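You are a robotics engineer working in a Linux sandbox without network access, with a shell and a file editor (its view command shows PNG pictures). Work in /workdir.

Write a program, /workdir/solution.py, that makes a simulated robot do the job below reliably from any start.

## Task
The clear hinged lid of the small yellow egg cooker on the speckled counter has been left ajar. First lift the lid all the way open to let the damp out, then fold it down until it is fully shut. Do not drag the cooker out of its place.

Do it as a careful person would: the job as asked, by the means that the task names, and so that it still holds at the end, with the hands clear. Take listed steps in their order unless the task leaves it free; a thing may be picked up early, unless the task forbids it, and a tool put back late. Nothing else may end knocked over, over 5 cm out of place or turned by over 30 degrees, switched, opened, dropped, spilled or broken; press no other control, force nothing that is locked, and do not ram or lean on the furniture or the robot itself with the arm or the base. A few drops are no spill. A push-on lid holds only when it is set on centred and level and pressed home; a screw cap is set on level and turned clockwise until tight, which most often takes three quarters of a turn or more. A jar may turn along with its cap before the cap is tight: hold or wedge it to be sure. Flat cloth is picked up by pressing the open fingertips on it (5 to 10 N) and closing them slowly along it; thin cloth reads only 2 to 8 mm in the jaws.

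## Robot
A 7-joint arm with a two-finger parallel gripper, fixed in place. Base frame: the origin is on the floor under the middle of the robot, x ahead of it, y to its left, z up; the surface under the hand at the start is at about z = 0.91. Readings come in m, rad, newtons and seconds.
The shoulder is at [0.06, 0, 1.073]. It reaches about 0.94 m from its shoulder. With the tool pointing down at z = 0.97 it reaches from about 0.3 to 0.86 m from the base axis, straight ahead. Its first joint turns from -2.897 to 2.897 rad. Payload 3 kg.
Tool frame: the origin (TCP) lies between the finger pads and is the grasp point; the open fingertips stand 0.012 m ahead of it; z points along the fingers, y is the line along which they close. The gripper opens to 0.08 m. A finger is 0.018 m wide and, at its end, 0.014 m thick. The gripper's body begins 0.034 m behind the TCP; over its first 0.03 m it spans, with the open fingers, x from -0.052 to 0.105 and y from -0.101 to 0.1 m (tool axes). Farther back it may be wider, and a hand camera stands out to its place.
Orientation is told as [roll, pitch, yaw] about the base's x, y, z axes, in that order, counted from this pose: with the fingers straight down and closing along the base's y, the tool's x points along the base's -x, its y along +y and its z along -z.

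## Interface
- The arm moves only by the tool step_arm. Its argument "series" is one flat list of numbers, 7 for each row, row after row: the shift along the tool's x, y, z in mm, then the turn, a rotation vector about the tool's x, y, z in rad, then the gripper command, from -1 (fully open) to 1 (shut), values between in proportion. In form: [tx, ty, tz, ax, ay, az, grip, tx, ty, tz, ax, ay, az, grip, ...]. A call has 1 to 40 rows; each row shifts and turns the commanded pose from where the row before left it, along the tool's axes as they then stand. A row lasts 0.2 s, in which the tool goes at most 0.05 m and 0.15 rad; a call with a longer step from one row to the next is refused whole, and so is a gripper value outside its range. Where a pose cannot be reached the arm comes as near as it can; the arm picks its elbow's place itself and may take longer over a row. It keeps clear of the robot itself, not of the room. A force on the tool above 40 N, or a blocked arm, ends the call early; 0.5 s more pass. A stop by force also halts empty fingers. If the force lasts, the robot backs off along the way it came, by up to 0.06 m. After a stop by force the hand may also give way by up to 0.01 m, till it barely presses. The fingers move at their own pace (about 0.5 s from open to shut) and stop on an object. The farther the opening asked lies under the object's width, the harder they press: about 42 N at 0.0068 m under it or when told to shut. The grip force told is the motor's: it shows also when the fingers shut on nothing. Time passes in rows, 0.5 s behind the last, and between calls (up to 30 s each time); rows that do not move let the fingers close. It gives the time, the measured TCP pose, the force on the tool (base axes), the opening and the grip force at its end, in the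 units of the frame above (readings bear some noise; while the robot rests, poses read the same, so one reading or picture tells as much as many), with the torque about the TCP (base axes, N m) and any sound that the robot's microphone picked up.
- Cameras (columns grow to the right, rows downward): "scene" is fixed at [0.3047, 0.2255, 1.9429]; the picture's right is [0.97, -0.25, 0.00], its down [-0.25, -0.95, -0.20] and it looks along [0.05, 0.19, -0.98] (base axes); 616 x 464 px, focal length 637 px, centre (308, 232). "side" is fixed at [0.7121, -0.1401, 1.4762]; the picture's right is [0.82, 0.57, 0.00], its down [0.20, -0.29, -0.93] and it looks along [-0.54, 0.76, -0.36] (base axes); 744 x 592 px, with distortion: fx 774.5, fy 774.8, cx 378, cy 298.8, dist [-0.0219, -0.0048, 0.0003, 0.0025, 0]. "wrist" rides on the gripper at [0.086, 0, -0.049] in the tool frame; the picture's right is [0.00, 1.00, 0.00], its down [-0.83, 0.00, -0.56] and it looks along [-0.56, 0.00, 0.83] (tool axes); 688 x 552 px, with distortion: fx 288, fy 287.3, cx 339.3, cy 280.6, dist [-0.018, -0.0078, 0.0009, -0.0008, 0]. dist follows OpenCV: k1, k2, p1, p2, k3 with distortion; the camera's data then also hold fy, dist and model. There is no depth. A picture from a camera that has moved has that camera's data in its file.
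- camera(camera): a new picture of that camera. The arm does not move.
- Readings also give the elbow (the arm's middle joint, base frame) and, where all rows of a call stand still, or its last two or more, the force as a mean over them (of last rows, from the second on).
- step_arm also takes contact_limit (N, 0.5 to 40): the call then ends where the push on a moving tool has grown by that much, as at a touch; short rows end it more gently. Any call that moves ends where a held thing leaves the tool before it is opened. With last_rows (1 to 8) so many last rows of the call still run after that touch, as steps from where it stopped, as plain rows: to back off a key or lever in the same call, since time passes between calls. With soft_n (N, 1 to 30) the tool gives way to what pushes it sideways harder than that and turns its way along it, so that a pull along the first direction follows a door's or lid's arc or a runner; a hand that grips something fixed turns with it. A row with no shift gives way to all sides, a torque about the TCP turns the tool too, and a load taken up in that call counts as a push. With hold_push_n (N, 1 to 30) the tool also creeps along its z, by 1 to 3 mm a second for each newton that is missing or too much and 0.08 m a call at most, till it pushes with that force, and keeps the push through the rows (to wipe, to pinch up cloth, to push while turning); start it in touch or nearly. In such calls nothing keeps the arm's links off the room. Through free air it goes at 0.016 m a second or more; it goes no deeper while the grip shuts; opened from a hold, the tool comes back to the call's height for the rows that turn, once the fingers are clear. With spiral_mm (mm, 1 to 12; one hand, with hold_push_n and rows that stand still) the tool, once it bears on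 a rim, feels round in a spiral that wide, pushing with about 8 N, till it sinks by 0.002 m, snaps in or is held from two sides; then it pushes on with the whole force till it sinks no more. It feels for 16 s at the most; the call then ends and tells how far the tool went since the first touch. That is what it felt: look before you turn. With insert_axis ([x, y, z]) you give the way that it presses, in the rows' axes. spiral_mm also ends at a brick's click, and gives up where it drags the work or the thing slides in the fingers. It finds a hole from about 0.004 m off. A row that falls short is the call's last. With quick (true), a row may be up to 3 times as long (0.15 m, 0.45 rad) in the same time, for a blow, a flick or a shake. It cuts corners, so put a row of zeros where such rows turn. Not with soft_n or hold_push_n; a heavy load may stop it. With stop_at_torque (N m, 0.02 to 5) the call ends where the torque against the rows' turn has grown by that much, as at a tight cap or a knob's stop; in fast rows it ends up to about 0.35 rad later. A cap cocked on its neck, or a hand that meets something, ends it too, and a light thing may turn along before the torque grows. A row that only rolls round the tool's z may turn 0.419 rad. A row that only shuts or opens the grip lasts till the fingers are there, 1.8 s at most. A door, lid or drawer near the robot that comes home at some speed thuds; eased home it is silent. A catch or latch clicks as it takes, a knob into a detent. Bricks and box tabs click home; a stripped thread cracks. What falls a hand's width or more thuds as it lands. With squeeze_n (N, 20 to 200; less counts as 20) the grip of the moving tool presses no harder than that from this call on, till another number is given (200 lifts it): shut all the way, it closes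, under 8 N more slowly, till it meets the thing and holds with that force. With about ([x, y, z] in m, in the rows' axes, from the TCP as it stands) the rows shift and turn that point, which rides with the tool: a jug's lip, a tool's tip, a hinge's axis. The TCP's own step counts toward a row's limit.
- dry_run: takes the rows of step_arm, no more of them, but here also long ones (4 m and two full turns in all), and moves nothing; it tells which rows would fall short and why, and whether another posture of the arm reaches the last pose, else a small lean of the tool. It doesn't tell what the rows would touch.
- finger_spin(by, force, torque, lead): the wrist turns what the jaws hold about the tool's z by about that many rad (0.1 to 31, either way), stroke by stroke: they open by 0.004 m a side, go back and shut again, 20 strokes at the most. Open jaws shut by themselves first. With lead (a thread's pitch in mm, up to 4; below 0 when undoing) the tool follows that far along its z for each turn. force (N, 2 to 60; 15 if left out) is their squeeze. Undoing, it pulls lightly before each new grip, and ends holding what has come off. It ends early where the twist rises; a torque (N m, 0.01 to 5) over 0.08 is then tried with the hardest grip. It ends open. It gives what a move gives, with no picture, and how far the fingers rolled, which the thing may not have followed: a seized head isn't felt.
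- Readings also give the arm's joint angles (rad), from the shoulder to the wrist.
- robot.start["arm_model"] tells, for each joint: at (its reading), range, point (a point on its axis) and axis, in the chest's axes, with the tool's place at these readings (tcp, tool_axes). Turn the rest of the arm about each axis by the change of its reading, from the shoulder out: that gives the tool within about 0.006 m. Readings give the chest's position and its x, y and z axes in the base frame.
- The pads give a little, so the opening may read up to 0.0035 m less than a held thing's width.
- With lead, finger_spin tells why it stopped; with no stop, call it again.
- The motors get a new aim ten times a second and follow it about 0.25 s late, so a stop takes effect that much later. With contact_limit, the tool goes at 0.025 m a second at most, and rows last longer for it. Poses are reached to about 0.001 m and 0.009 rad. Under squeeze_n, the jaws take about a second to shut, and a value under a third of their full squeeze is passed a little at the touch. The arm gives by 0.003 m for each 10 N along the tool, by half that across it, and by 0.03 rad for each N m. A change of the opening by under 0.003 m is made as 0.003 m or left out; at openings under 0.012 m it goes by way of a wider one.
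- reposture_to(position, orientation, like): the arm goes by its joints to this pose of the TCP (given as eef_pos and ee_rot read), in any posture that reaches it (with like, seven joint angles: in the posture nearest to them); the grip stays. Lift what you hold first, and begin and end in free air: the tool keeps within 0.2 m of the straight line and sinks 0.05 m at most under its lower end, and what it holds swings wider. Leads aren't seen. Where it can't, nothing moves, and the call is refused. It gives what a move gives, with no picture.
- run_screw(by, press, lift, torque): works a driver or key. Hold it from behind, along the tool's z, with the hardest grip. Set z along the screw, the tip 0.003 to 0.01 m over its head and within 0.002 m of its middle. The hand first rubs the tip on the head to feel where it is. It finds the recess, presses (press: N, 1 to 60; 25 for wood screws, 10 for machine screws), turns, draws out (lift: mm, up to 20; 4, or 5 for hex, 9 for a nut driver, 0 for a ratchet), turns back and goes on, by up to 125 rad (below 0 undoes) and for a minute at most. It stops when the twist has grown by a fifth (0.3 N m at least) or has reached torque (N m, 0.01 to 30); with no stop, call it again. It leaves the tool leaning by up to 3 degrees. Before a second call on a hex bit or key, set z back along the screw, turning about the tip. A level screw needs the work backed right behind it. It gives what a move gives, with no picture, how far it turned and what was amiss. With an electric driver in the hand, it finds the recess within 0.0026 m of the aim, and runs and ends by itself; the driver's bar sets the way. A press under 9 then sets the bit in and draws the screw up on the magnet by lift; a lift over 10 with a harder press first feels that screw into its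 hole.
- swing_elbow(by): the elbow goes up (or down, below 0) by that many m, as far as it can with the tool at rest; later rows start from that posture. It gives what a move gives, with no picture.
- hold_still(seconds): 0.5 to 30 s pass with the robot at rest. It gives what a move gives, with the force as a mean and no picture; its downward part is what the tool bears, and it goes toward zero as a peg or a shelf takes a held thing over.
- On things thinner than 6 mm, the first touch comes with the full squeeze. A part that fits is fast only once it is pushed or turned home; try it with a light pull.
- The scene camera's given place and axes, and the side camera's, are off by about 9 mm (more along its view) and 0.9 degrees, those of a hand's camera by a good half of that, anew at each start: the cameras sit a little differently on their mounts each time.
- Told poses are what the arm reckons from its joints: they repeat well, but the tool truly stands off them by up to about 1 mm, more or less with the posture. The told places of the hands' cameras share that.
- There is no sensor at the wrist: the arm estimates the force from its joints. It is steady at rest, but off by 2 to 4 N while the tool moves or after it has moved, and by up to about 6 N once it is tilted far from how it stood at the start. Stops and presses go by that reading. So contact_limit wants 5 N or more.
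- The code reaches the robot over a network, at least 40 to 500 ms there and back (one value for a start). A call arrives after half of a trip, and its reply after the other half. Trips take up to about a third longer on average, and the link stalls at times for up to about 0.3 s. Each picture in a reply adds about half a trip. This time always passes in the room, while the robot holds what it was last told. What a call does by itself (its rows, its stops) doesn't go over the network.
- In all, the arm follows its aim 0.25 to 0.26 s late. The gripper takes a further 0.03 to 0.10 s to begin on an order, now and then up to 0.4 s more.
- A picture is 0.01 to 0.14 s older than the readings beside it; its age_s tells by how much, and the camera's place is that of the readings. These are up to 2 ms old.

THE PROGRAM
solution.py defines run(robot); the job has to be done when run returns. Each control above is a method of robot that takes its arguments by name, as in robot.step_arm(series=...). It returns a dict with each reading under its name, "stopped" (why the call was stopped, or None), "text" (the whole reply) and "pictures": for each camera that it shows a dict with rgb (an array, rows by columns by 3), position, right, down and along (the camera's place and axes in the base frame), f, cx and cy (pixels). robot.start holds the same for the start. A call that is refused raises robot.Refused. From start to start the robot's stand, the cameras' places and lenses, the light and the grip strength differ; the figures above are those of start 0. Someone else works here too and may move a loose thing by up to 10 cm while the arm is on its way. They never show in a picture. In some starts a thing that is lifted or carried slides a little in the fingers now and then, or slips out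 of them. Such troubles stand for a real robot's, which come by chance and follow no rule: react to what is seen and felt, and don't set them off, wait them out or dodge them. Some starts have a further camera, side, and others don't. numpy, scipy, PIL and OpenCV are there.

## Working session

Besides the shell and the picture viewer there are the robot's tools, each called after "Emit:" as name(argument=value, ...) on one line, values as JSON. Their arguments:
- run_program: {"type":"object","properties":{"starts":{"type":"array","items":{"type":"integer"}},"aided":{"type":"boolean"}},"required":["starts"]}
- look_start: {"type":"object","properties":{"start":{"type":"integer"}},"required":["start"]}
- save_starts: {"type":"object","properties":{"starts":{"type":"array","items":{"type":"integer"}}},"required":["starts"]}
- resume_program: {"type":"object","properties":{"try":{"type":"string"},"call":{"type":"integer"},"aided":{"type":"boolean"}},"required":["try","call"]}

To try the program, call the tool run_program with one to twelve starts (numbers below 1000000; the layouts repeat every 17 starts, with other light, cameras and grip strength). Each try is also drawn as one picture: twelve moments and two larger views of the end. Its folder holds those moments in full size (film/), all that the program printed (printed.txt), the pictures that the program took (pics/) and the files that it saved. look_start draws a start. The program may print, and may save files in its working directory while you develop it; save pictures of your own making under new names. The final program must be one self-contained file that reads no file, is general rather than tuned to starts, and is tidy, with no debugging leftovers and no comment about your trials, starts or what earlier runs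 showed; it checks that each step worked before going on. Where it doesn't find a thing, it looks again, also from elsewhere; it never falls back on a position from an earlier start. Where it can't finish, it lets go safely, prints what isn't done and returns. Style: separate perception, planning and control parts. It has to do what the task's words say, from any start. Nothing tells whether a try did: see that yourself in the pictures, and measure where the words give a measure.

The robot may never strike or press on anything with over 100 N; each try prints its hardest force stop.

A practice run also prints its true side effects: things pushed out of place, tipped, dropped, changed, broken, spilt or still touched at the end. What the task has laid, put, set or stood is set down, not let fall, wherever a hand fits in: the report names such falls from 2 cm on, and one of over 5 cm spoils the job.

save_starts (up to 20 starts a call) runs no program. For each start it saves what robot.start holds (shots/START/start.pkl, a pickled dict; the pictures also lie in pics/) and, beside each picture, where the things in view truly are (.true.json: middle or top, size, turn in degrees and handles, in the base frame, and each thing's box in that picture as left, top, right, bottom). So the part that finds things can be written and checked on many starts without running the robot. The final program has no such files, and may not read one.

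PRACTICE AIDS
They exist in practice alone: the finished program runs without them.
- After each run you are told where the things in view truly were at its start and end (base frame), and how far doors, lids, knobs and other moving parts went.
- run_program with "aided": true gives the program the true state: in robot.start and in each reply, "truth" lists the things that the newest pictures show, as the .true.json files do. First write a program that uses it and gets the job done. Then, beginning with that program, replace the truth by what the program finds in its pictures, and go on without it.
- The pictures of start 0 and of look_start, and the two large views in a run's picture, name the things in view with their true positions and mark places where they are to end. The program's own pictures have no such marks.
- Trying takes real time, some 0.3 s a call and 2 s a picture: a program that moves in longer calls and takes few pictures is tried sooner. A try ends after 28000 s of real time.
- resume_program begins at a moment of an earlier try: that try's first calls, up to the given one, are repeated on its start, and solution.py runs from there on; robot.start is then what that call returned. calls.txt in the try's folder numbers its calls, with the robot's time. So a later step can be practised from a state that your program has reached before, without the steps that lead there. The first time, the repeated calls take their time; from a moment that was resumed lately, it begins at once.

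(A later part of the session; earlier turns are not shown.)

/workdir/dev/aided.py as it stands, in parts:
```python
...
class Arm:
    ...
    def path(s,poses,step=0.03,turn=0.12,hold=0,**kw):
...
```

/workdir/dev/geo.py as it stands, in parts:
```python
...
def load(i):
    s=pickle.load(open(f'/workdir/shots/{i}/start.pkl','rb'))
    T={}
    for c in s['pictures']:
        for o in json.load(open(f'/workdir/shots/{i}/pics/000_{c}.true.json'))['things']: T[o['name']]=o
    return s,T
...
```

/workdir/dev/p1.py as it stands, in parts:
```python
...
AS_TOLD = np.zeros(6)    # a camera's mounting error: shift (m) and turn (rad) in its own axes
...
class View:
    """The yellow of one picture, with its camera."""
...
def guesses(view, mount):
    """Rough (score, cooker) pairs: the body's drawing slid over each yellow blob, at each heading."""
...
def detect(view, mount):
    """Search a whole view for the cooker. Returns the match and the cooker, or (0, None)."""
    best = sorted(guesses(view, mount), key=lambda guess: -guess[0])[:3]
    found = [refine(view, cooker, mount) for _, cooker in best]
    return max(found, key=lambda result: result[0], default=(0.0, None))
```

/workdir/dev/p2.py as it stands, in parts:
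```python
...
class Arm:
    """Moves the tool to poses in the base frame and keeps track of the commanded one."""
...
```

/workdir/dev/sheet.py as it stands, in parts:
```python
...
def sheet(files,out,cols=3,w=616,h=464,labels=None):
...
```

View /workdir/runs/007_start21/film.png

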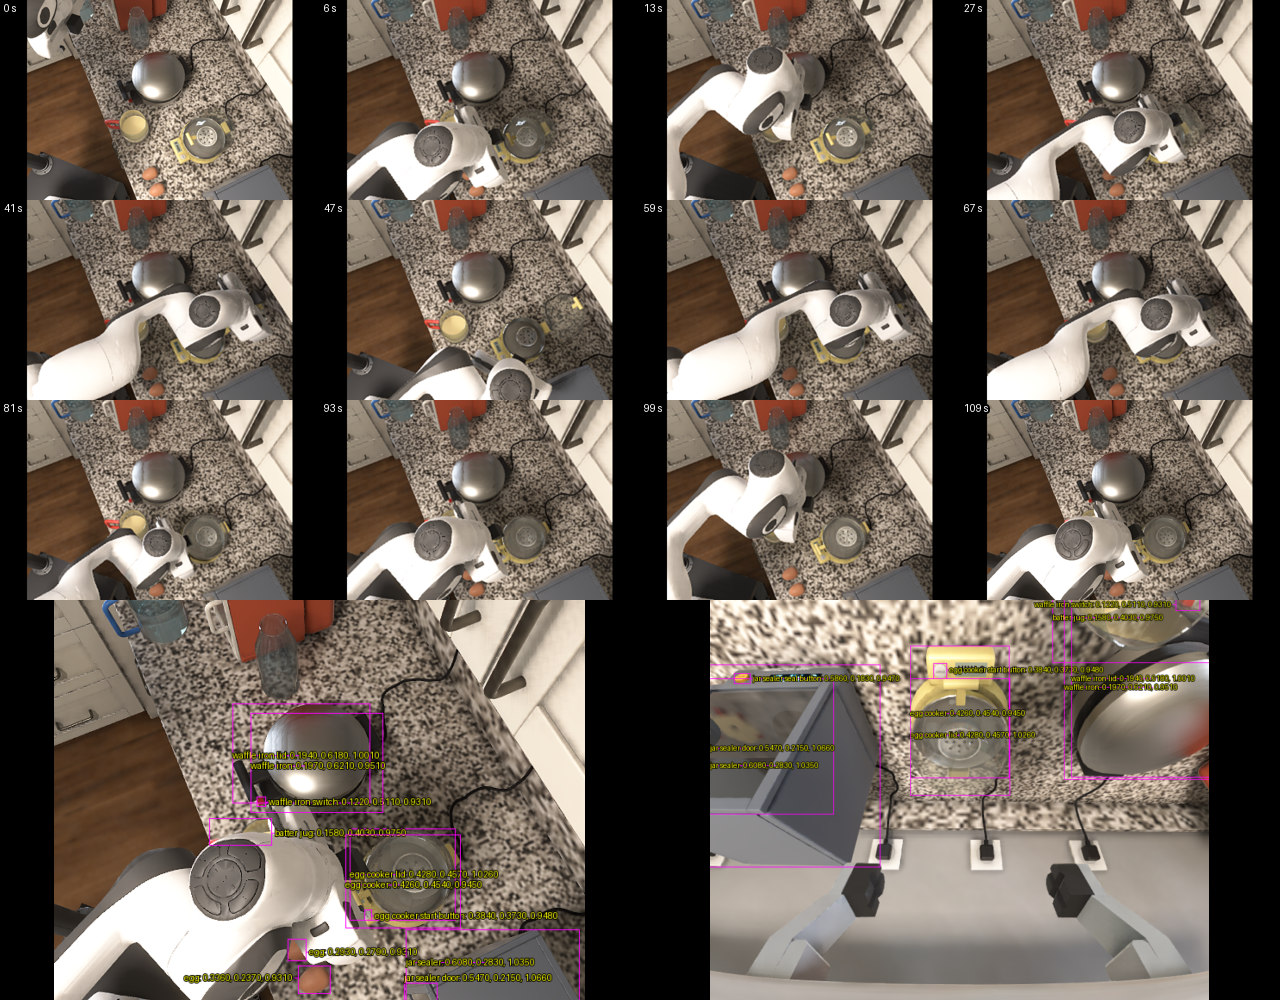

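Emit:
run_program(starts=[101,102,103,104,105,106,107,108,109,110])

```text
start 101: the program ran to its end; ended at 141 s after 66 calls; force stops 0; side effects: none; picture: runs/008_start101/film.png
truly, at the start (base frame, m): egg cooker lid middle [0.713, -0.03, 1.066], turned to 30.0 degrees (shut 0.0, open 105.0); soda maker gas button middle [0.64, 0.61, 1.257], slid to -0.0 (shut 0.0, open 0.01); waffle iron lid middle [0.625, 0.25, 1.001], turned to -0.0 degrees (shut 0.0, open 100.0); waffle iron switch middle [0.498, 0.225, 0.931], slid to -0.0 (shut 0.0, open 0.012); soda flask middle [0.64, 0.46, 1.012], turned -90.0 degrees; batter jug middle [0.447, 0.123, 0.975], turned 150.0 degrees; soda maker door middle [0.579, 0.607, 1.063], turned to 0.0 degrees (shut 0.0, open 110.0); waffle iron middle [0.629, 0.25, 0.951], turned -90.0 degrees
truly, at the end (base frame, m): egg cooker lid middle [0.676, -0.03, 1.026], turned to -0.0 degrees (shut 0.0, open 105.0); egg cooker start button middle [0.585, -0.057, 0.948], slid to -0.0 (shut 0.0, open 0.003); jar sealer door middle [0.589, -0.285, 1.066], turned to 0.0 degrees (shut 0.0, open 110.0); batter jug middle [0.447, 0.123, 0.975], turned 150.0 degrees; egg middle [0.455, -0.06, 0.931], turned -180.0 degrees; egg middle [0.455, -0.12, 0.931], turned -180.0 degrees; egg cooker middle [0.672, -0.03, 0.945], turned -90.0 degrees; jar sealer middle [0.68, -0.28, 1.035], turned -90.0 degrees; waffle iron lid middle [0.625, 0.25, 1.001], turned to -0.0 degrees (shut 0.0, open 100.0); waffle iron switch middle [0.498, 0.225, 0.931], slid to -0.0 (shut 0.0, open 0.012); waffle iron middle [0.629, 0.25, 0.951], turned -90.0 degrees; jar sealer seal button middle [0.593, -0.335, 0.947], slid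 to -0.0 (shut 0.0, open 0.003)
truly, parts that move: egg cooker lid turns from 0 (shut) to 105 (open) degrees: 30 at the start, -0 to 105 on the way, -0 at the end; soda maker gas button slides from 0 (shut) to 10 (open) mm: -0 at the start, -0 to -0 on the way, -0 at the end; waffle iron lid turns from 0 (shut) to 100 (open) degrees: -0 at the start, -0 to -0 on the way, -0 at the end; waffle iron switch slides from 0 (shut) to 12 (open) mm: -0 at the start, -0 to -0 on the way, -0 at the end; soda maker door turns from 0 (shut) to 110 (open) degrees: 0 at the start, 0 to 0 on the way, 0 at the end; egg cooker start button slides from 0 (shut) to 3 (open) mm: -0 at the start, -0 to -0 on the way, -0 at the end; jar sealer door turns from 0 (shut) to 110 (open) degrees: 0 at the start, 0 to 0 on the way, 0 at the end; jar sealer seal button slides from 0 (shut) to 3 (open) mm: -0 at the start, -0 to -0 on the way, -0 at the end
Done: lift the lid all the way open (lid seen at 105.7 degrees, cooker 1 mm from where it was first measured).
Done: fold the lid fully shut (lid seen at 0.1 degrees, cooker 1 mm from where it was first measured).

start 102: the program ran to its end; ended at 112 s after 56 calls; force stops 0; side effects: none; picture: runs/008_start102/film.png
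truly, at the start (base frame, m): egg cooker lid middle [0.455, 0.483, 1.066], turned to 30.0 degrees (shut 0.0, open 105.0); jar sealer door middle [0.547, 0.215, 1.066], turned to 0.0 degrees (shut 0.0, open 110.0)
truly, at the end (base frame, m): egg cooker lid middle [0.429, 0.457, 1.026], turned to -0.0 degrees (shut 0.0, open 105.0); egg cooker start button middle [0.385, 0.374, 0.948], slid to -0.0 (shut 0.0, open 0.003); jar sealer door middle [0.547, 0.215, 1.066], turned to 0.0 degrees (shut 0.0, open 110.0); egg middle [0.293, 0.279, 0.931], turned -135.0 degrees; batter jug middle [0.158, 0.403, 0.975], turned -165.0 degrees; egg middle [0.336, 0.237, 0.931], turned -135.0 degrees; egg cooker middle [0.427, 0.454, 0.945], turned -45.0 degrees; jar sealer middle [0.608, 0.283, 1.035], turned -45.0 degrees; waffle iron lid middle [0.194, 0.618, 1.001], turned to -0.0 degrees (shut 0.0, open 100.0); waffle iron switch middle [0.122, 0.511, 0.931], slid to -0.0 (shut 0.0, open 0.012); waffle iron middle [0.197, 0.621, 0.951], turned -45.0 degrees; jar sealer seal button middle [0.586, 0.183, 0.947], slid to -0.0 (shut 0.0, open 0.003)
truly, parts that move: egg cooker lid turns from 0 (shut) to 105 (open) degrees: 30 at the start, -0 to 105 on the way, -0 at the end; jar sealer door turns from 0 (shut) to 110 (open) degrees: 0 at the start, 0 to 0 on the way, 0 at the end; egg cooker start button slides from 0 (shut) to 3 (open) mm: -0 at the start, -0 to -0 on the way, -0 at the end; waffle iron lid turns from 0 (shut) to 100 (open) degrees: -0 at the start, -0 to -0 on the way, -0 at the end; waffle iron switch slides from 0 (shut) to 12 (open) mm: -0 at the start, -0 to -0 on the way, -0 at the end; jar sealer seal button slides from 0 (shut) to 3 (open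) mm: -0 at the start, -0 to -0 on the way, -0 at the end
Done: lift the lid all the way open (lid seen at 105.4 degrees, cooker 1 mm from where it was first measured).
Done: fold the lid fully shut (lid seen at 0.1 degrees, cooker 1 mm from where it was first measured).

start 103: the program ran to its end; ended at 135 s after 66 calls; force stops 0; side effects: none; picture: runs/008_start103/film.png
truly, at the start (base frame, m): egg cooker lid middle [0.763, 0.07, 1.066], turned to 30.0 degrees (shut 0.0, open 105.0)
truly, at the end (base frame, m): egg cooker lid middle [0.725, 0.068, 1.026], turned to -0.0 degrees (shut 0.0, open 105.0); egg cooker start button middle [0.634, 0.043, 0.948], slid to -0.0 (shut 0.0, open 0.003); jar sealer door middle [0.639, -0.185, 1.066], turned to 0.0 degrees (shut 0.0, open 110.0); batter jug middle [0.497, 0.223, 0.975], turned 150.0 degrees; egg middle [0.505, 0.04, 0.931], turned -180.0 degrees; egg middle [0.505, -0.02, 0.931], turned -180.0 degrees; egg cooker middle [0.721, 0.068, 0.945], turned -91.0 degrees; jar sealer middle [0.73, -0.18, 1.035], turned -90.0 degrees; waffle iron lid middle [0.675, 0.35, 1.001], turned to -0.0 degrees (shut 0.0, open 100.0); waffle iron switch middle [0.548, 0.325, 0.931], slid to -0.0 (shut 0.0, open 0.012); waffle iron middle [0.679, 0.35, 0.951], turned -90.0 degrees; jar sealer seal button middle [0.643, -0.235, 0.947], slid to -0.0 (shut 0.0, open 0.003)
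truly, parts that move: egg cooker lid turns from 0 (shut) to 105 (open) degrees: 30 at the start, -0 to 105 on the way, -0 at the end; egg cooker start button slides from 0 (shut) to 3 (open) mm: -0 at the start, -0 to -0 on the way, -0 at the end; jar sealer door turns from 0 (shut) to 110 (open) degrees: 0 at the start, 0 to 0 on the way, 0 at the end; waffle iron lid turns from 0 (shut) to 100 (open) degrees: -0 at the start, -0 to -0 on the way, -0 at the end; waffle iron switch slides from 0 (shut) to 12 (open) mm: -0 at the start, -0 to -0 on the way, -0 at the end; jar sealer seal button slides from 0 (shut) to 3 (open) mm: -0 at the start, -0 to -0 on the way, -0 at the end; appliance counter middle drawer slides from 0 (shut) to 421 (open) mm: 0 at the start, 0 to 0 on the way, 0 at the end
Done: lift the lid all the way open (lid seen at 105.9 degrees, cooker 1 mm from where it was first measured).
Done: fold the lid fully shut (lid seen at 0.1 degrees, cooker 4 mm from where it was first measured).

start 104: the program ran to its end; ended at 127 s after 52 calls; force stops 0; side effects: none; picture: runs/008_start104/film.png
truly, at the start (base frame, m): egg cooker lid middle [0.713, 0.02, 1.066], turned to 30.0 degrees (shut 0.0, open 105.0); batter jug middle [0.447, 0.173, 0.975], turned 150.0 degrees; waffle iron lid middle [0.625, 0.3, 1.001], turned to -0.0 degrees (shut 0.0, open 100.0); waffle iron switch middle [0.498, 0.275, 0.931], slid to -0.0 (shut 0.0, open 0.012); soda maker gas button middle [0.64, 0.66, 1.257], slid to -0.0 (shut 0.0, open 0.01)
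truly, at the end (base frame, m): egg cooker lid middle [0.674, 0.021, 1.026], turned to -0.0 degrees (shut 0.0, open 105.0); egg cooker start button middle [0.584, -0.009, 0.948], slid to -0.0 (shut 0.0, open 0.003); jar sealer door middle [0.589, -0.235, 1.066], turned to 0.0 degrees (shut 0.0, open 110.0); egg middle [0.455, -0.01, 0.931], turned -180.0 degrees; batter jug middle [0.447, 0.173, 0.975], turned 150.0 degrees; egg middle [0.455, -0.07, 0.931], turned -180.0 degrees; egg cooker middle [0.67, 0.021, 0.945], turned -88.0 degrees; jar sealer middle [0.68, -0.23, 1.035], turned -90.0 degrees; waffle iron lid middle [0.625, 0.3, 1.001], turned to -0.0 degrees (shut 0.0, open 100.0); waffle iron switch middle [0.498, 0.275, 0.931], slid to -0.0 (shut 0.0, open 0.012); waffle iron middle [0.629, 0.3, 0.951], turned -90.0 degrees; jar sealer seal button middle [0.593, -0.285, 0.947], slid to -0.0 (shut 0.0, open 0.003)
truly, parts that move: egg cooker lid turns from 0 (shut) to 105 (open) degrees: 30 at the start, -0 to 105 on the way, -0 at the end; waffle iron lid turns from 0 (shut) to 100 (open) degrees: -0 at the start, -0 to -0 on the way, -0 at the end; waffle iron switch slides from 0 (shut) to 12 (open) mm: -0 at the start, -0 to -0 on the way, -0 at the end; soda maker gas button slides from 0 (shut) to 10 (open) mm: -0 at the start, -0 to -0 on the way, -0 at the end; egg cooker start button slides from 0 (shut) to 3 (open) mm: -0 at the start, -0 to -0 on the way, -0 at the end; jar sealer door turns from 0 (shut) to 110 (open) degrees: 0 at the start, 0 to 0 on the way, 0 at the end; jar sealer seal button slides from 0 (shut) to 3 (open) mm: -0 at the start, -0 to -0 on the way, -0 at the end; appliance counter middle drawer slides from 0 (shut)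 to 421 (open) mm: 0 at the start, 0 to 0 on the way, 0 at the end
Done: lift the lid all the way open (lid seen at 105.3 degrees, cooker 2 mm from where it was first measured).
Done: fold the lid fully shut (lid seen at 0.1 degrees, cooker 4 mm from where it was first measured).

start 105: the program ran to its end; ended at 129 s after 64 calls; force stops 0; side effects: none; picture: runs/008_start105/film.png
truly, at the start (base frame, m): egg cooker lid middle [0.713, -0.03, 1.066], turned to 30.0 degrees (shut 0.0, open 105.0); waffle iron lid middle [0.624, 0.25, 1.001], turned to -0.0 degrees (shut 0.0, open 100.0); batter jug middle [0.447, 0.123, 0.975], turned 150.0 degrees; waffle iron switch middle [0.497, 0.225, 0.931], slid to -0.0 (shut 0.0, open 0.012); soda maker gas button middle [0.64, 0.61, 1.257], slid to -0.0 (shut 0.0, open 0.01); soda flask middle [0.64, 0.46, 1.012], turned -90.0 degrees; waffle iron middle [0.628, 0.25, 0.951], turned -90.0 degrees; soda maker door middle [0.578, 0.607, 1.063], turned to 0.0 degrees (shut 0.0, open 110.0)
truly, at the end (base frame, m): egg cooker lid middle [0.676, -0.03, 1.026], turned to -0.0 degrees (shut 0.0, open 105.0); egg cooker start button middle [0.585, -0.058, 0.948], slid to -0.0 (shut 0.0, open 0.003); jar sealer door middle [0.589, -0.285, 1.066], turned to 0.0 degrees (shut 0.0, open 110.0); egg middle [0.455, -0.06, 0.931], turned -180.0 degrees; batter jug middle [0.447, 0.123, 0.975], turned 150.0 degrees; egg middle [0.455, -0.12, 0.931], turned -180.0 degrees; egg cooker middle [0.672, -0.03, 0.945], turned -89.0 degrees; jar sealer middle [0.68, -0.28, 1.035], turned -90.0 degrees; waffle iron lid middle [0.624, 0.25, 1.001], turned to -0.0 degrees (shut 0.0, open 100.0); waffle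 iron switch middle [0.497, 0.225, 0.931], slid to -0.0 (shut 0.0, open 0.012); waffle iron middle [0.628, 0.25, 0.951], turned -90.0 degrees; jar sealer seal button middle [0.594, -0.335, 0.947], slid to -0.0 (shut 0.0, open 0.003)
truly, parts that move: egg cooker lid turns from 0 (shut) to 105 (open) degrees: 30 at the start, -0 to 105 on the way, -0 at the end; waffle iron lid turns from 0 (shut) to 100 (open) degrees: -0 at the start, -0 to -0 on the way, -0 at the end; waffle iron switch slides from 0 (shut) to 12 (open) mm: -0 at the start, -0 to -0 on the way, -0 at the end; soda maker gas button slides from 0 (shut) to 10 (open) mm: -0 at the start, -0 to -0 on the way, -0 at the end; soda maker door turns from 0 (shut) to 110 (open) degrees: 0 at the start, 0 to 0 on the way, 0 at the end; egg cooker start button slides from 0 (shut) to 3 (open) mm: -0 at the start, -0 to -0 on the way, -0 at the end; jar sealer door turns from 0 (shut) to 110 (open) degrees: 0 at the start, 0 to 0 on the way, 0 at the end; jar sealer seal button slides from 0 (shut) to 3 (open) mm: -0 at the start, -0 to -0 on the way, -0 at the end
Done: lift the lid all the way open (lid seen at 105.5 degrees, cooker 1 mm from where it was first measured).
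Done: fold the lid fully shut (lid seen at -0.0 degrees, cooker 1 mm from where it was first measured).

start 106: the program ran to its end; ended at 136 s after 57 calls; force stops 0; side effects: none; picture: runs/008_start106/film.png
truly, at the start (base frame, m): egg cooker lid middle [0.455, 0.483, 1.066], turned to 30.0 degrees (shut 0.0, open 105.0); waffle iron lid middle [0.194, 0.618, 1.001], turned to -0.0 degrees (shut 0.0, open 100.0); batter jug middle [0.158, 0.403, 0.975], turned -165.0 degrees; waffle iron switch middle [0.122, 0.511, 0.931], slid to -0.0 (shut 0.0, open 0.012); waffle iron middle [0.197, 0.621, 0.951], turned -45.0 degrees
truly, at the end (base frame, m): egg cooker lid middle [0.427, 0.456, 1.026], turned to -0.0 degrees (shut 0.0, open 105.0); egg cooker start button middle [0.384, 0.372, 0.948], slid to -0.0 (shut 0.0, open 0.003); jar sealer door middle [0.547, 0.215, 1.066], turned to 0.0 degrees (shut 0.0, open 110.0); egg middle [0.293, 0.279, 0.931], turned -135.0 degrees; batter jug middle [0.158, 0.403, 0.975], turned -165.0 degrees; egg middle [0.336, 0.237, 0.931], turned -135.0 degrees; egg cooker middle [0.425, 0.453, 0.945], turned -44.0 degrees; jar sealer middle [0.608, 0.283, 1.035], turned -45.0 degrees; waffle iron lid middle [0.194, 0.618, 1.001], turned to -0.0 degrees (shut 0.0, open 100.0); waffle iron switch middle [0.122, 0.511, 0.931], slid to -0.0 (shut 0.0, open 0.012); waffle iron middle [0.197, 0.621, 0.951], turned -45.0 degrees; jar sealer seal button middle [0.586, 0.183, 0.947], slid to -0.0 (shut 0.0, open 0.003)
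truly, parts that move: egg cooker lid turns from 0 (shut) to 105 (open) degrees: 30 at the start, 0 to 105 on the way, -0 at the end; waffle iron lid turns from 0 (shut) to 100 (open) degrees: -0 at the start, -0 to -0 on the way, -0 at the end; waffle iron switch slides from 0 (shut) to 12 (open) mm: -0 at the start, -0 to -0 on the way, -0 at the end; egg cooker start button slides from 0 (shut) to 3 (open) mm: -0 at the start, -0 to -0 on the way, -0 at the end; jar sealer door turns from 0 (shut) to 110 (open) degrees: 0 at the start, 0 to 0 on the way, 0 at the end; jar sealer seal button slides from 0 (shut) to 3 (open) mm: -0 at the start, -0 to -0 on the way, -0 at the end; appliance counter middle drawer slides from 0 (shut) to 421 (open) mm: 0 at the start, 0 to 0 on the way, 0 at the end
Done: lift the lid all the way open (lid seen at 105.7 degrees, cooker 2 mm from where it was first measured).
Done: fold the lid fully shut (lid seen at 0.1 degrees, cooker 3 mm from where it was first measured).

start 107: the program ran to its end; ended at 109 s after 53 calls; force stops 0; side effects: none; picture: runs/008_start107/film.png
truly, at the start (base frame, m): egg cooker lid middle [0.763, 0.07, 1.066], turned to 30.0 degrees (shut 0.0, open 105.0); batter jug middle [0.497, 0.223, 0.975], turned 150.0 degrees
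truly, at the end (base frame, m): egg cooker lid middle [0.726, 0.068, 1.026], turned to -0.0 degrees (shut 0.0, open 105.0); egg cooker start button middle [0.635, 0.042, 0.948], slid to -0.0 (shut 0.0, open 0.003); jar sealer door middle [0.639, -0.185, 1.066], turned to 0.0 degrees (shut 0.0, open 110.0); batter jug middle [0.497, 0.223, 0.975], turned 150.0 degrees; egg middle [0.505, 0.04, 0.931], turned -180.0 degrees; egg cooker middle [0.722, 0.068, 0.945], turned -91.0 degrees; egg middle [0.505, -0.02, 0.931], turned -180.0 degrees; jar sealer middle [0.73, -0.18, 1.035], turned -90.0 degrees; waffle iron lid middle [0.675, 0.35, 1.001], turned to -0.0 degrees (shut 0.0, open 100.0); waffle iron switch middle [0.548, 0.325, 0.931], slid to -0.0 (shut 0.0, open 0.012); waffle iron middle [0.679, 0.35, 0.951], turned -90.0 degrees; jar sealer seal button middle [0.643, -0.235, 0.947], slid to -0.0 (shut 0.0, open 0.003)
truly, parts that move: egg cooker lid turns from 0 (shut) to 105 (open) degrees: 30 at the start, -0 to 105 on the way, -0 at the end; egg cooker start button slides from 0 (shut) to 3 (open) mm: -0 at the start, -0 to -0 on the way, -0 at the end; jar sealer door turns from 0 (shut) to 110 (open) degrees: 0 at the start, 0 to 0 on the way, 0 at the end; waffle iron lid turns from 0 (shut) to 100 (open) degrees: -0 at the start, -0 to -0 on the way, -0 at the end; waffle iron switch slides from 0 (shut) to 12 (open) mm: -0 at the start, -0 to -0 on the way, -0 at the end; jar sealer seal button slides from 0 (shut) to 3 (open) mm: -0 at the start, -0 to -0 on the way, -0 at the end; appliance counter middle drawer slides from 0 (shut) to 421 (open) mm: 0 at the start, 0 to 0 on the way, 0 at the end
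Done: lift the lid all the way open (lid seen at 105.6 degrees, cooker 1 mm from where it was first measured).
Done: fold the lid fully shut (lid seen at 0.0 degrees, cooker 4 mm from where it was first measured).

start 108: the program ran to its end; ended at 135 s after 64 calls; force stops 0; side effects: none; picture: runs/008_start108/film.png
truly, at the start (base frame, m): egg cooker lid middle [0.713, 0.02, 1.066], turned to 30.0 degrees (shut 0.0, open 105.0); jar sealer door middle [0.589, -0.235, 1.066], turned to 0.0 degrees (shut 0.0, open 110.0)
truly, at the end (base frame, m): egg cooker lid middle [0.676, 0.019, 1.026], turned to -0.0 degrees (shut 0.0, open 105.0); egg cooker start button middle [0.586, -0.008, 0.948], slid to -0.0 (shut 0.0, open 0.003); jar sealer door middle [0.589, -0.235, 1.066], turned to 0.0 degrees (shut 0.0, open 110.0); batter jug middle [0.447, 0.173, 0.975], turned 150.0 degrees; egg middle [0.455, -0.01, 0.931], turned -180.0 degrees; egg middle [0.455, -0.07, 0.931], turned -180.0 degrees; egg cooker middle [0.673, 0.019, 0.945], turned -90.0 degrees; jar sealer middle [0.68, -0.23, 1.035], turned -90.0 degrees; waffle iron lid middle [0.625, 0.3, 1.001], turned to -0.0 degrees (shut 0.0, open 100.0); waffle iron switch middle [0.498, 0.275, 0.931], slid to -0.0 (shut 0.0, open 0.012); waffle iron middle [0.629, 0.3, 0.951], turned -90.0 degrees; jar sealer seal button middle [0.593, -0.285, 0.947], slid to -0.0 (shut 0.0, open 0.003)
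truly, parts that move: egg cooker lid turns from 0 (shut) to 105 (open) degrees: 30 at the start, -0 to 105 on the way, -0 at the end; jar sealer door turns from 0 (shut) to 110 (open) degrees: 0 at the start, 0 to 0 on the way, 0 at the end; egg cooker start button slides from 0 (shut) to 3 (open) mm: -0 at the start, -0 to -0 on the way, -0 at the end; waffle iron lid turns from 0 (shut) to 100 (open) degrees: -0 at the start, -0 to -0 on the way, -0 at the end; waffle iron switch slides from 0 (shut) to 12 (open) mm: -0 at the start, -0 to -0 on the way, -0 at the end; jar sealer seal button slides from 0 (shut) to 3 (open) mm: -0 at the start, -0 to -0 on the way, -0 at the end; appliance counter middle drawer slides from 0 (shut) to 421 (open) mm: 0 at the start, 0 to 0 on the way, 0 at the end
Done: lift the lid all the way open (lid seen at 105.5 degrees, cooker 1 mm from where it was first measured).
Done: fold the lid fully shut (lid seen at 0.1 degrees, cooker 1 mm from where it was first measured).

start 109: the program ran to its end; ended at 127 s after 65 calls; force stops 0; side effects: none; picture: runs/008_start109/film.png
truly, at the start (base frame, m): egg cooker lid middle [0.713, -0.03, 1.066], turned to 30.0 degrees (shut 0.0, open 105.0); batter jug middle [0.447, 0.123, 0.975], turned 150.0 degrees; waffle iron lid middle [0.625, 0.25, 1.001], turned to -0.0 degrees (shut 0.0, open 100.0); waffle iron switch middle [0.498, 0.225, 0.931], slid to -0.0 (shut 0.0, open 0.012); waffle iron middle [0.629, 0.25, 0.951], turned -90.0 degrees
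truly, at the end (base frame, m): egg cooker lid middle [0.675, -0.03, 1.026], turned to -0.0 degrees (shut 0.0, open 105.0); egg cooker start button middle [0.584, -0.058, 0.948], slid to -0.0 (shut 0.0, open 0.003); jar sealer door middle [0.589, -0.285, 1.066], turned to 0.0 degrees (shut 0.0, open 110.0); egg middle [0.455, -0.06, 0.931], turned -180.0 degrees; batter jug middle [0.447, 0.123, 0.975], turned 150.0 degrees; egg cooker middle [0.671, -0.03, 0.945], turned -90.0 degrees; jar sealer middle [0.68, -0.28, 1.035], turned -90.0 degrees; waffle iron lid middle [0.625, 0.25, 1.001], turned to -0.0 degrees (shut 0.0, open 100.0); waffle iron switch middle [0.498, 0.225, 0.931], slid to -0.0 (shut 0.0, open 0.012); waffle iron middle [0.629, 0.25, 0.951], turned -90.0 degrees; jar sealer seal button middle [0.593, -0.335, 0.947], slid to -0.0 (shut 0.0, open 0.003)
truly, parts that move: egg cooker lid turns from 0 (shut) to 105 (open) degrees: 30 at the start, -0 to 105 on the way, -0 at the end; waffle iron lid turns from 0 (shut) to 100 (open) degrees: -0 at the start, -0 to -0 on the way, -0 at the end; waffle iron switch slides from 0 (shut) to 12 (open) mm: -0 at the start, -0 to -0 on the way, -0 at the end; egg cooker start button slides from 0 (shut) to 3 (open) mm: -0 at the start, -0 to -0 on the way, -0 at the end; jar sealer door turns from 0 (shut) to 110 (open) degrees: 0 at the start, 0 to 0 on the way, 0 at the end; jar sealer seal button slides from 0 (shut) to 3 (open) mm: -0 at the start, -0 to -0 on the way, -0 at the end; appliance counter middle drawer slides from 0 (shut) to 421 (open) mm: 0 at the start, 0 to 0 on the way, 0 at the end
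Done: lift the lid all the way open (lid seen at 105.6 degrees, cooker 1 mm from where it was first measured).
Done: fold the lid fully shut (lid seen at 0.1 degrees, cooker 2 mm from where it was first measured).

start 110: the program ran to its end; ended at 414 s after 200 calls; force stops 0; side effects: none; picture: runs/008_start110/film.png
truly, at the start (base frame, m): egg cooker lid middle [0.455, 0.483, 1.066], turned to 30.0 degrees (shut 0.0, open 105.0); batter jug middle [0.158, 0.403, 0.975], turned -165.0 degrees; waffle iron lid middle [0.194, 0.618, 1.001], turned to -0.0 degrees (shut 0.0, open 100.0); waffle iron switch middle [0.122, 0.511, 0.931], slid to -0.0 (shut 0.0, open 0.012)
truly, at the end (base frame, m): egg cooker lid middle [0.543, 0.572, 1.054], turned to 104.9 degrees (shut 0.0, open 105.0); egg cooker start button middle [0.385, 0.374, 0.948], slid to -0.0 (shut 0.0, open 0.003); jar sealer door middle [0.547, 0.215, 1.066], turned to 0.0 degrees (shut 0.0, open 110.0); egg middle [0.293, 0.279, 0.931], turned -135.0 degrees; batter jug middle [0.158, 0.403, 0.975], turned -165.0 degrees; egg middle [0.336, 0.237, 0.931], turned -135.0 degrees; egg cooker middle [0.426, 0.455, 0.945], turned -45.0 degrees; jar sealer middle [0.608, 0.283, 1.035], turned -45.0 degrees; waffle iron lid middle [0.194, 0.618, 1.001], turned to -0.0 degrees (shut 0.0, open 100.0); waffle iron switch middle [0.122, 0.511, 0.931], slid to -0.0 (shut 0.0, open 0.012); waffle iron middle [0.197, 0.621, 0.951], turned -45.0 degrees; jar sealer seal button middle [0.586, 0.183, 0.947], slid to -0.0 (shut 0.0, open 0.003)
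truly, parts that move: egg cooker lid turns from 0 (shut) to 105 (open) degrees: 30 at the start, 30 to 105 on the way, 104.9 at the end; waffle iron lid turns from 0 (shut) to 100 (open) degrees: -0 at the start, -0 to -0 on the way, -0 at the end; waffle iron switch slides from 0 (shut) to 12 (open) mm: -0 at the start, -0 to -0 on the way, -0 at the end; egg cooker start button slides from 0 (shut) to 3 (open) mm: -0 at the start, -0 to -0 on the way, -0 at the end; jar sealer door turns from 0 (shut) to 110 (open) degrees: 0 at the start, 0 to 0 on the way, 0 at the end; jar sealer seal button slides from 0 (shut) to 3 (open) mm: -0 at the start, -0 to -0 on the way, -0 at the end; appliance counter middle drawer slides from 0 (shut) to 421 (open) mm: 0 at the start, 0 to 0 on the way, 0 at the end
Trouble: the arm does not reach its pose.
Trouble: the arm does not reach its pose.
Done: lift the lid all the way open (lid seen at 105.6 degrees, cooker 0 mm from where it was first measured).
Trouble: the arm does not reach its pose.
Trouble: the arm does not reach its pose.
Trouble: the arm does not reach its pose.
Trouble: the arm does not reach its pose.
Trouble: the arm does not reach its pose.
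Trouble: the arm does not reach its pose.
Not done: fold the lid fully shut.
```

```bash
cd /workdir; cat > dev/dbg.py <<'E'


_send=Arm.send
def _logged(self,rows,**o):
    try: _send(self,rows,**o)
    finally:
        p,R=self.pose;r=self.reading
        with open('log.txt','a') as f:
            print(r['t'],len(rows),self.aim[0].round(3),'e',((p-self.aim[0])*1000).round(1),'r',round(Rotation.from_matrix(R.T@self.aim[1]).magnitude(),3),'F',r['wrist_force'],r['opening'],'q',np.round(r['joint angles'],2),r['stopped'] or '',[k+':'+str(r[k]) for k in r if k not in self.robot.start and 'joints allow' not in k and 'mean' not in k] or '',file=f)
Arm.send=_logged
E
cat dev/p1.py dev/p2.py dev/dbg.py > solution.py
```

```text
(no output)
```

Emit:
run_program(starts=[110])

```text
start 110: the program ran to its end; ended at 147 s after 62 calls; force stops 0; side effects: none; picture: runs/009_start110/film.png
truly, at the start (base frame, m): egg cooker lid middle [0.455, 0.483, 1.066], turned to 30.0 degrees (shut 0.0, open 105.0); batter jug middle [0.158, 0.403, 0.975], turned -165.0 degrees; waffle iron lid middle [0.194, 0.618, 1.001], turned to -0.0 degrees (shut 0.0, open 100.0); waffle iron switch middle [0.122, 0.511, 0.931], slid to -0.0 (shut 0.0, open 0.012)
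truly, at the end (base frame, m): egg cooker lid middle [0.428, 0.456, 1.026], turned to -0.0 degrees (shut 0.0, open 105.0); egg cooker start button middle [0.383, 0.373, 0.948], slid to -0.0 (shut 0.0, open 0.003); jar sealer door middle [0.547, 0.215, 1.066], turned to 0.0 degrees (shut 0.0, open 110.0); batter jug middle [0.158, 0.403, 0.975], turned -165.0 degrees; egg middle [0.293, 0.279, 0.931], turned -135.0 degrees; egg middle [0.336, 0.237, 0.931], turned -135.0 degrees; egg cooker middle [0.426, 0.454, 0.945], turned -45.0 degrees; jar sealer middle [0.608, 0.283, 1.035], turned -45.0 degrees; waffle iron lid middle [0.194, 0.618, 1.001], turned to -0.0 degrees (shut 0.0, open 100.0); waffle iron switch middle [0.122, 0.511, 0.931], slid to -0.0 (shut 0.0, open 0.012); waffle iron middle [0.197, 0.621, 0.951], turned -45.0 degrees; jar sealer seal button middle [0.586, 0.183, 0.947], slid to -0.0 (shut 0.0, open 0.003)
truly, parts that move: egg cooker lid turns from 0 (shut) to 105 (open) degrees: 30 at the start, -0 to 105 on the way, -0 at the end; waffle iron lid turns from 0 (shut) to 100 (open) degrees: -0 at the start, -0 to -0 on the way, -0 at the end; waffle iron switch slides from 0 (shut) to 12 (open) mm: -0 at the start, -0 to -0 on the way, -0 at the end; egg cooker start button slides from 0 (shut) to 3 (open) mm: -0 at the start, -0 to -0 on the way, -0 at the end; jar sealer door turns from 0 (shut) to 110 (open) degrees: 0 at the start, 0 to 0 on the way, 0 at the end; jar sealer seal button slides from 0 (shut) to 3 (open) mm: -0 at the start, -0 to -0 on the way, -0 at the end; appliance counter middle drawer slides from 0 (shut) to 421 (open) mm: 0 at the start, 0 to 0 on the way, 0 at the end
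Done: lift the lid all the way open (lid seen at 105.7 degrees, cooker 0 mm from where it was first measured).
Done: fold the lid fully shut (lid seen at 0.1 degrees, cooker 1 mm from where it was first measured).
```

```bash
cd /workdir; head -24 runs/009_start110/log.txt | tr -s ' '
```

```text
1.1 2 [0.03 0.435 1.344] e [-0.1 0. 0. ] r 0.0 F [0.0, 0.1, 0.0] 0.08 q [ 1.48 -0.3 0.12 1.68 0.04 1.76 1.61] 
7.3 15 [0.333 0.363 1.228] e [-0.2 -0.1 -0.5] r 0.005 F [-0.9, 0.8, 0.2] 0.08 q [ 1.43 -0.63 -0.38 2.36 -0.4 0.98 0.43] 
10.9 7 [0.41 0.307 1.198] e [-0.3 0.4 -0.5] r 0.004 F [-0.8, -0.6, -1.7] 0.08 q [ 1.62 -0.59 -0.76 2.19 -0.32 1.22 -0.41] 
15.1 13 [0.273 0.44 1.198] e [ 0.3 0.5 -0.1] r 0.002 F [-0.4, 0.4, -1.9] 0.08 q [ 1.46 -0.31 -0.24 2.1 -0.27 1.25 1.11] 
18.8 7 [0.332 0.358 1.228] e [-0.1 0.1 -0.3] r 0.003 F [-1.9, 1.3, -1.3] 0.08 q [ 1.5 -0.67 -0.44 2.37 -0.47 1.01 0.47] 
21.9 11 [0.372 0.399 1.125] e [-0.2 -0.8 0.2] r 0.003 F [-0.6, 0.7, -0.1] 0.08 q [ 1.53 -0.42 -0.58 2.42 -0.46 0.71 0.44] 
25.8 10 [0.383 0.41 1.088] e [ 0. 0.2 -0.5] r 0.003 F [-1.6, -0.4, 0.2] 0.08 q [ 1.55 -0.32 -0.63 2.44 -0.42 0.58 0.42] 
28.9 3 [0.383 0.41 1.088] e [-0.2 0.1 -0.4] r 0.003 F [-1.2, 0.2, 0.5] 0.0515 q [ 1.54 -0.32 -0.63 2.44 -0.42 0.59 0.42] 
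33.1 11 [0.424 0.452 1.142] e [-0.3 -0.3 0.2] r 0.004 F [-1.3, -1.5, -1.0] 0.0515 q [ 1.57 -0.22 -0.65 2.26 -0.34 0.55 0.34] 
37.4 11 [0.477 0.506 1.168] e [-0.2 -0.7 -0.4] r 0.002 F [-2.3, -0.3, -2.3] 0.0513 q [ 1.58 0. -0.7 2.06 -0.12 0.43 0.18] 
41.7 11 [0.532 0.562 1.161] e [-0.1 -0.3 -0.6] r 0.005 F [-2.2, -0.8, -1.4] 0.0513 q [ 1.48 0.28 -0.64 1.84 0.26 0.31 -0.08] 
44.0 7 [0.542 0.573 1.155] e [-0.3 -1. -0.3] r 0.004 F [-3.6, -1.2, -0.9] 0.0511 q [ 1.44 0.33 -0.6 1.8 0.3 0.29 -0.12] 
45.5 3 [0.54 0.57 1.157] e [ 0.4 -0.6 -0.3] r 0.004 F [-1.6, 0.0, -1.9] 0.0511 q [ 1.45 0.32 -0.61 1.82 0.29 0.29 -0.11] 
47.3 3 [0.54 0.57 1.157] e [ 0.2 -0.3 -0.5] r 0.004 F [-2.4, 0.9, -1.9] 0.08 q [ 1.45 0.32 -0.61 1.82 0.29 0.29 -0.1 ] 
49.2 5 [0.52 0.55 1.185] e [ 0.3 -0.1 -0.4] r 0.004 F [-0.2, -0.2, -1.7] 0.08 q [ 1.54 0.2 -0.7 1.9 0.14 0.31 -0. ] 
52.6 12 [0.332 0.358 1.229] e [ 0.1 -0.8 -1.2] r 0.002 F [-0.6, 0.7, -2.7] 0.08 q [ 1.55 -0.69 -0.47 2.37 -0.5 1.02 0.5 ] 
55.2 2 [0.332 0.358 1.229] e [ 0.2 -0.6 -1.3] r 0.002 F [-0.6, 0.7, -2.7] 0.08 q [ 1.55 -0.69 -0.47 2.37 -0.5 1.02 0.5 ] 
59.1 2 [0.333 0.358 1.228] e [-0.5 -0.7 -0.8] r 0.002 F [-0.5, 0.7, -2.6] 0.08 q [ 1.55 -0.69 -0.47 2.37 -0.5 1.02 0.5 ] 
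64.3 14 [0.025 0.359 1.33 ] e [-0.7 -0.3 -0.4] r 0.005 F [-1.4, 0.2, -0.3] 0.08 q [ 1.93 -0.55 -0.17 1.93 -0.09 1.75 0.27] 
70.2 14 [0.331 0.359 1.228] e [-0.5 0.3 -0.9] r 0.005 F [-0.9, 0.6, -1.5] 0.08 q [ 1.56 -0.69 -0.48 2.37 -0.51 1.02 0.51] 
73.9 7 [0.407 0.299 1.198] e [-0.4 0.7 -1.2] r 0.003 F [-0.7, 1.1, -1.2] 0.08 q [ 1.76 -0.71 -0.84 2.2 -0.45 1.27 -0.31] 
78.0 13 [0.272 0.432 1.198] e [-0.1 0.5 -0.7] r 0.003 F [-1.3, 0.1, -0.9] 0.08 q [ 1.61 -0.35 -0.37 2.12 -0.32 1.26 1.15] 
81.5 7 [0.332 0.358 1.228] e [ 0.4 0.5 -1.2] r 0.003 F [-0.9, 0.0, -2.3] 0.08 q [ 1.6 -0.7 -0.51 2.36 -0.54 1.04 0.52] 
87.1 24 [0.519 0.55 1.186] e [ 0.4 0.4 -0.1] r 0.006 F [-1.0, 1.5, -1.9] 0.08 q [ 1.71 0.23 -0.87 1.89 0.26 0.32 -0.08] 
```

```bash
cd /workdir; cat > dev/rp.py <<'E'
from dims import *
import json
def pic(f):
    p=json.load(open(f[:-3]+'json'));p['rgb']=cv2.imread(f)[...,::-1];return p
if __name__=='__main__':
  for f in sorted(glob.glob(sys.argv[1]+'/pics/*.png'))[:int(sys.argv[2])]:
    if 'side' in f: continue
    p=pic(f);m,k=detect(View(p),AS_TOLD)
    print(f[-13:-4],np.round(p['position'],3),round(float(m),2),k and np.round(astuple(k),2).tolist())
E
python3 dev/rp.py runs/008_start110 36; python3 - <<'E'
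import sys;sys.path.insert(0,'dev')
from rp import *
fs=sorted(glob.glob('runs/008_start110/pics/*wrist.png'))[1:6]
ims=[cv2.imread(f) for f in fs]+[cv2.cvtColor((View(pic(f)).yellow*255).astype('uint8'),cv2.COLOR_GRAY2BGR) for f in fs]
sheet(ims,'dev/z.png',cols=5,w=380,h=305,labels=[f[-13:-10] for f in fs]*2)
E
```

```text
000_scene [0.342 0.265 1.956] 0.95 [0.47, 0.54, 0.98, 46.62, 30.0]
000_wrist [-0.055  0.436  1.394] 0.99 [0.49, 0.53, 0.98, 45.61, 29.42]
002_scene [0.342 0.265 1.956] 0.95 [0.47, 0.54, 0.98, 46.6, 29.98]
003_wrist [-0.055  0.436  1.394] 0.98 [0.49, 0.53, 0.98, 45.51, 29.44]
006_wrist [0.263 0.294 1.237] 0.99 [0.49, 0.53, 0.98, 45.83, 29.17]
008_wrist [0.393 0.216 1.228] 0.98 [0.49, 0.53, 0.98, 46.38, 29.35]
011_wrist [0.182 0.424 1.229] 0.98 [0.5, 0.53, 0.98, 44.84, 28.9]
015_wrist [0.302 0.329 1.137] 0.98 [0.49, 0.53, 0.98, 45.78, 28.58]
030_wrist [0.263 0.289 1.237] 0.0 [0.65, 0.94, 0.98, -143.45, -5.15]
033_scene [0.342 0.265 1.956] 0.85 [0.47, 0.54, 0.98, 44.88, 105.58]
034_wrist [0.263 0.289 1.237] 0.0 [0.91, 0.74, 0.98, -121.5, -4.29]
036_wrist [0.235 0.311 1.236] 0.0 [0.81, 1.08, 0.98, -147.72, -3.66]
039_scene [0.342 0.265 1.956] 0.94 [0.47, 0.54, 0.98, 44.98, 105.82]
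040_wrist [0.018 0.274 1.379] 0.98 [0.48, 0.53, 0.98, 45.53, 98.09]
043_wrist [0.262 0.289 1.236] 0.99 [0.5, 0.53, 0.98, 45.66, 111.02]
045_scene [0.342 0.265 1.956] 0.93 [0.47, 0.54, 0.98, 44.99, 105.82]
046_wrist [0.152 0.229 1.378] 0.98 [0.49, 0.53, 0.98, 45.28, 95.58]
048_wrist [0.262 0.29  1.236] 0.0 [0.8, 1.18, 0.98, -142.03, 5.28]
054_wrist [0.262 0.289 1.238] 0.0 [1.17, 0.85, 0.98, -119.75, -5.41]
056_scene [0.342 0.265 1.956] 0.86 [0.47, 0.54, 0.98, 44.91, 105.61]
057_wrist [0.262 0.289 1.238] 0.0 [2.52, 1.83, 0.98, -69.57, 59.15]
059_wrist [0.235 0.311 1.237] 0.0 [0.74, 0.98, 0.98, -151.72, -4.36]
062_scene [0.342 0.265 1.956] 0.94 [0.47, 0.54, 0.98, 44.99, 105.87]
063_wrist [0.018 0.274 1.38 ] 0.98 [0.48, 0.53, 0.98, 45.29, 99.95]
065_wrist [0.261 0.29  1.237] 0.0 [0.89, 1.09, 0.98, 36.47, 11.98]
068_scene [0.342 0.265 1.956] 0.93 [0.47, 0.54, 0.98, 45.0, 105.85]
069_wrist [0.153 0.228 1.38 ] 0.98 [0.49, 0.53, 0.98, 45.29, 95.78]
071_wrist [0.235 0.31  1.237] 0.0 [1.1, 0.79, 0.98, -132.03, -4.95]
076_wrist [0.262 0.287 1.238] 0.0 [0.68, 0.97, 0.98, -143.51, -3.79]
079_wrist [0.39  0.205 1.229] 0.0 [1.79, 3.1, 0.98, -151.12, 33.84]
081_wrist [0.179 0.415 1.229] 0.0 [3.3, 1.21, 0.98, -158.69, 30.7]
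086_wrist [0.452 0.483 1.162] 0.0 None
094_wrist [0.263 0.289 1.239] 0.02 [0.95, 0.98, 0.98, 93.64, 12.42]
096_scene [0.342 0.265 1.956] 0.85 [0.47, 0.54, 0.98, 44.89, 105.59]
097_wrist [0.263 0.289 1.239] 0.0 [1.09, 0.83, 0.98, -122.9, 0.12]
```

View /workdir/dev/z.png

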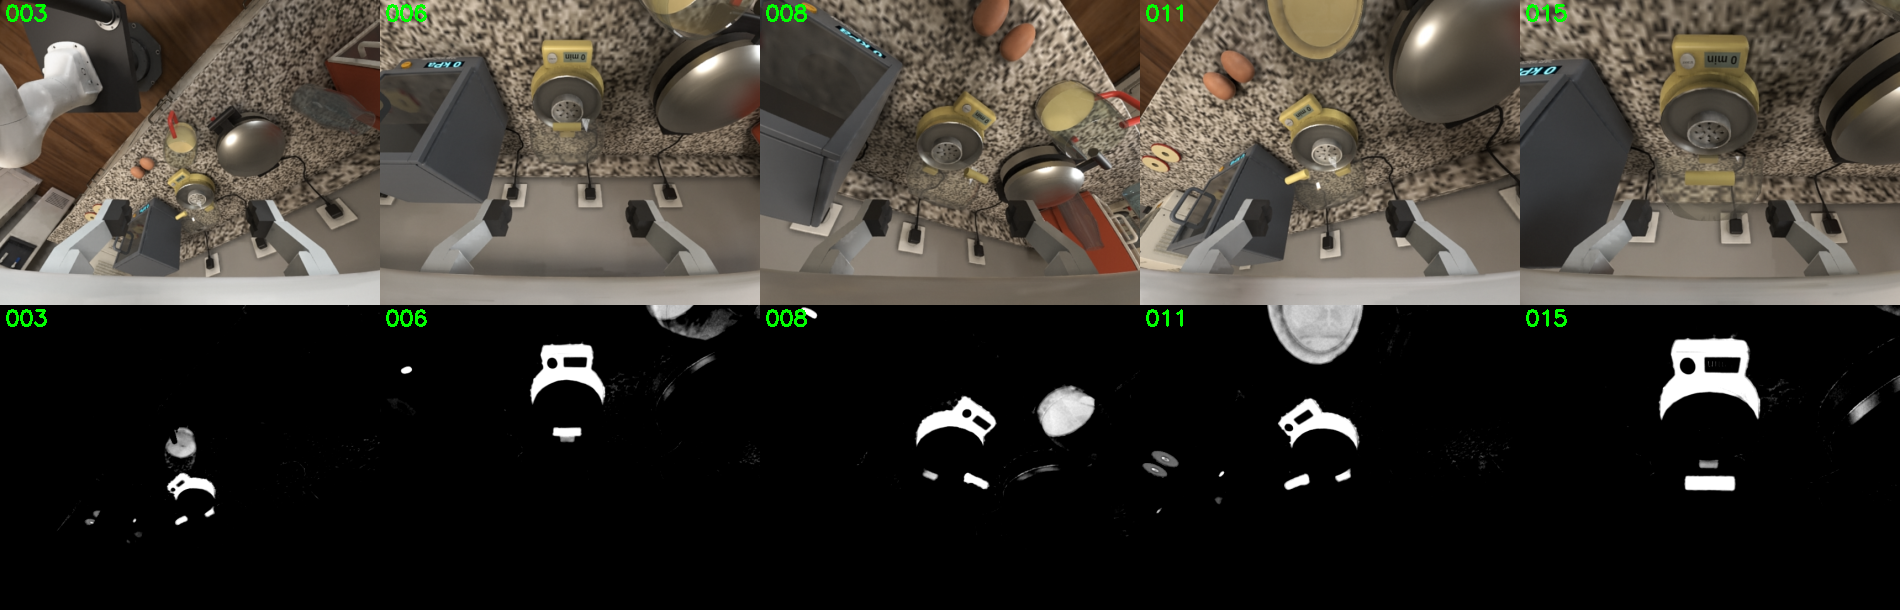

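```bash
cd /workdir; python3 - <<'E'
import sys;sys.path.insert(0,'dev')
from rp import *
fs=[f'runs/008_start110/pics/{n}_wrist.png' for n in ('030','043','079','086')]
ims=[cv2.imread(f) for f in fs]+[cv2.cvtColor((View(pic(f)).yellow*255).astype('uint8'),cv2.COLOR_GRAY2BGR) for f in fs]
sheet(ims,'dev/z.png',cols=4,w=380,h=305,labels=[f[-13:-10] for f in fs]*2)
w=View(pic(fs[0]))
for s,c in sorted(guesses(w,AS_TOLD),key=lambda g:-g[0])[:3]: print(s,np.round(astuple(c),2))
E
```

```text
1.0 [   0.58    0.88    0.98 -165.      0.  ]
1.0 [   0.66    0.81    0.98 -135.      0.  ]
1.0 [  1.59   2.4    0.98 105.     0.  ]
```

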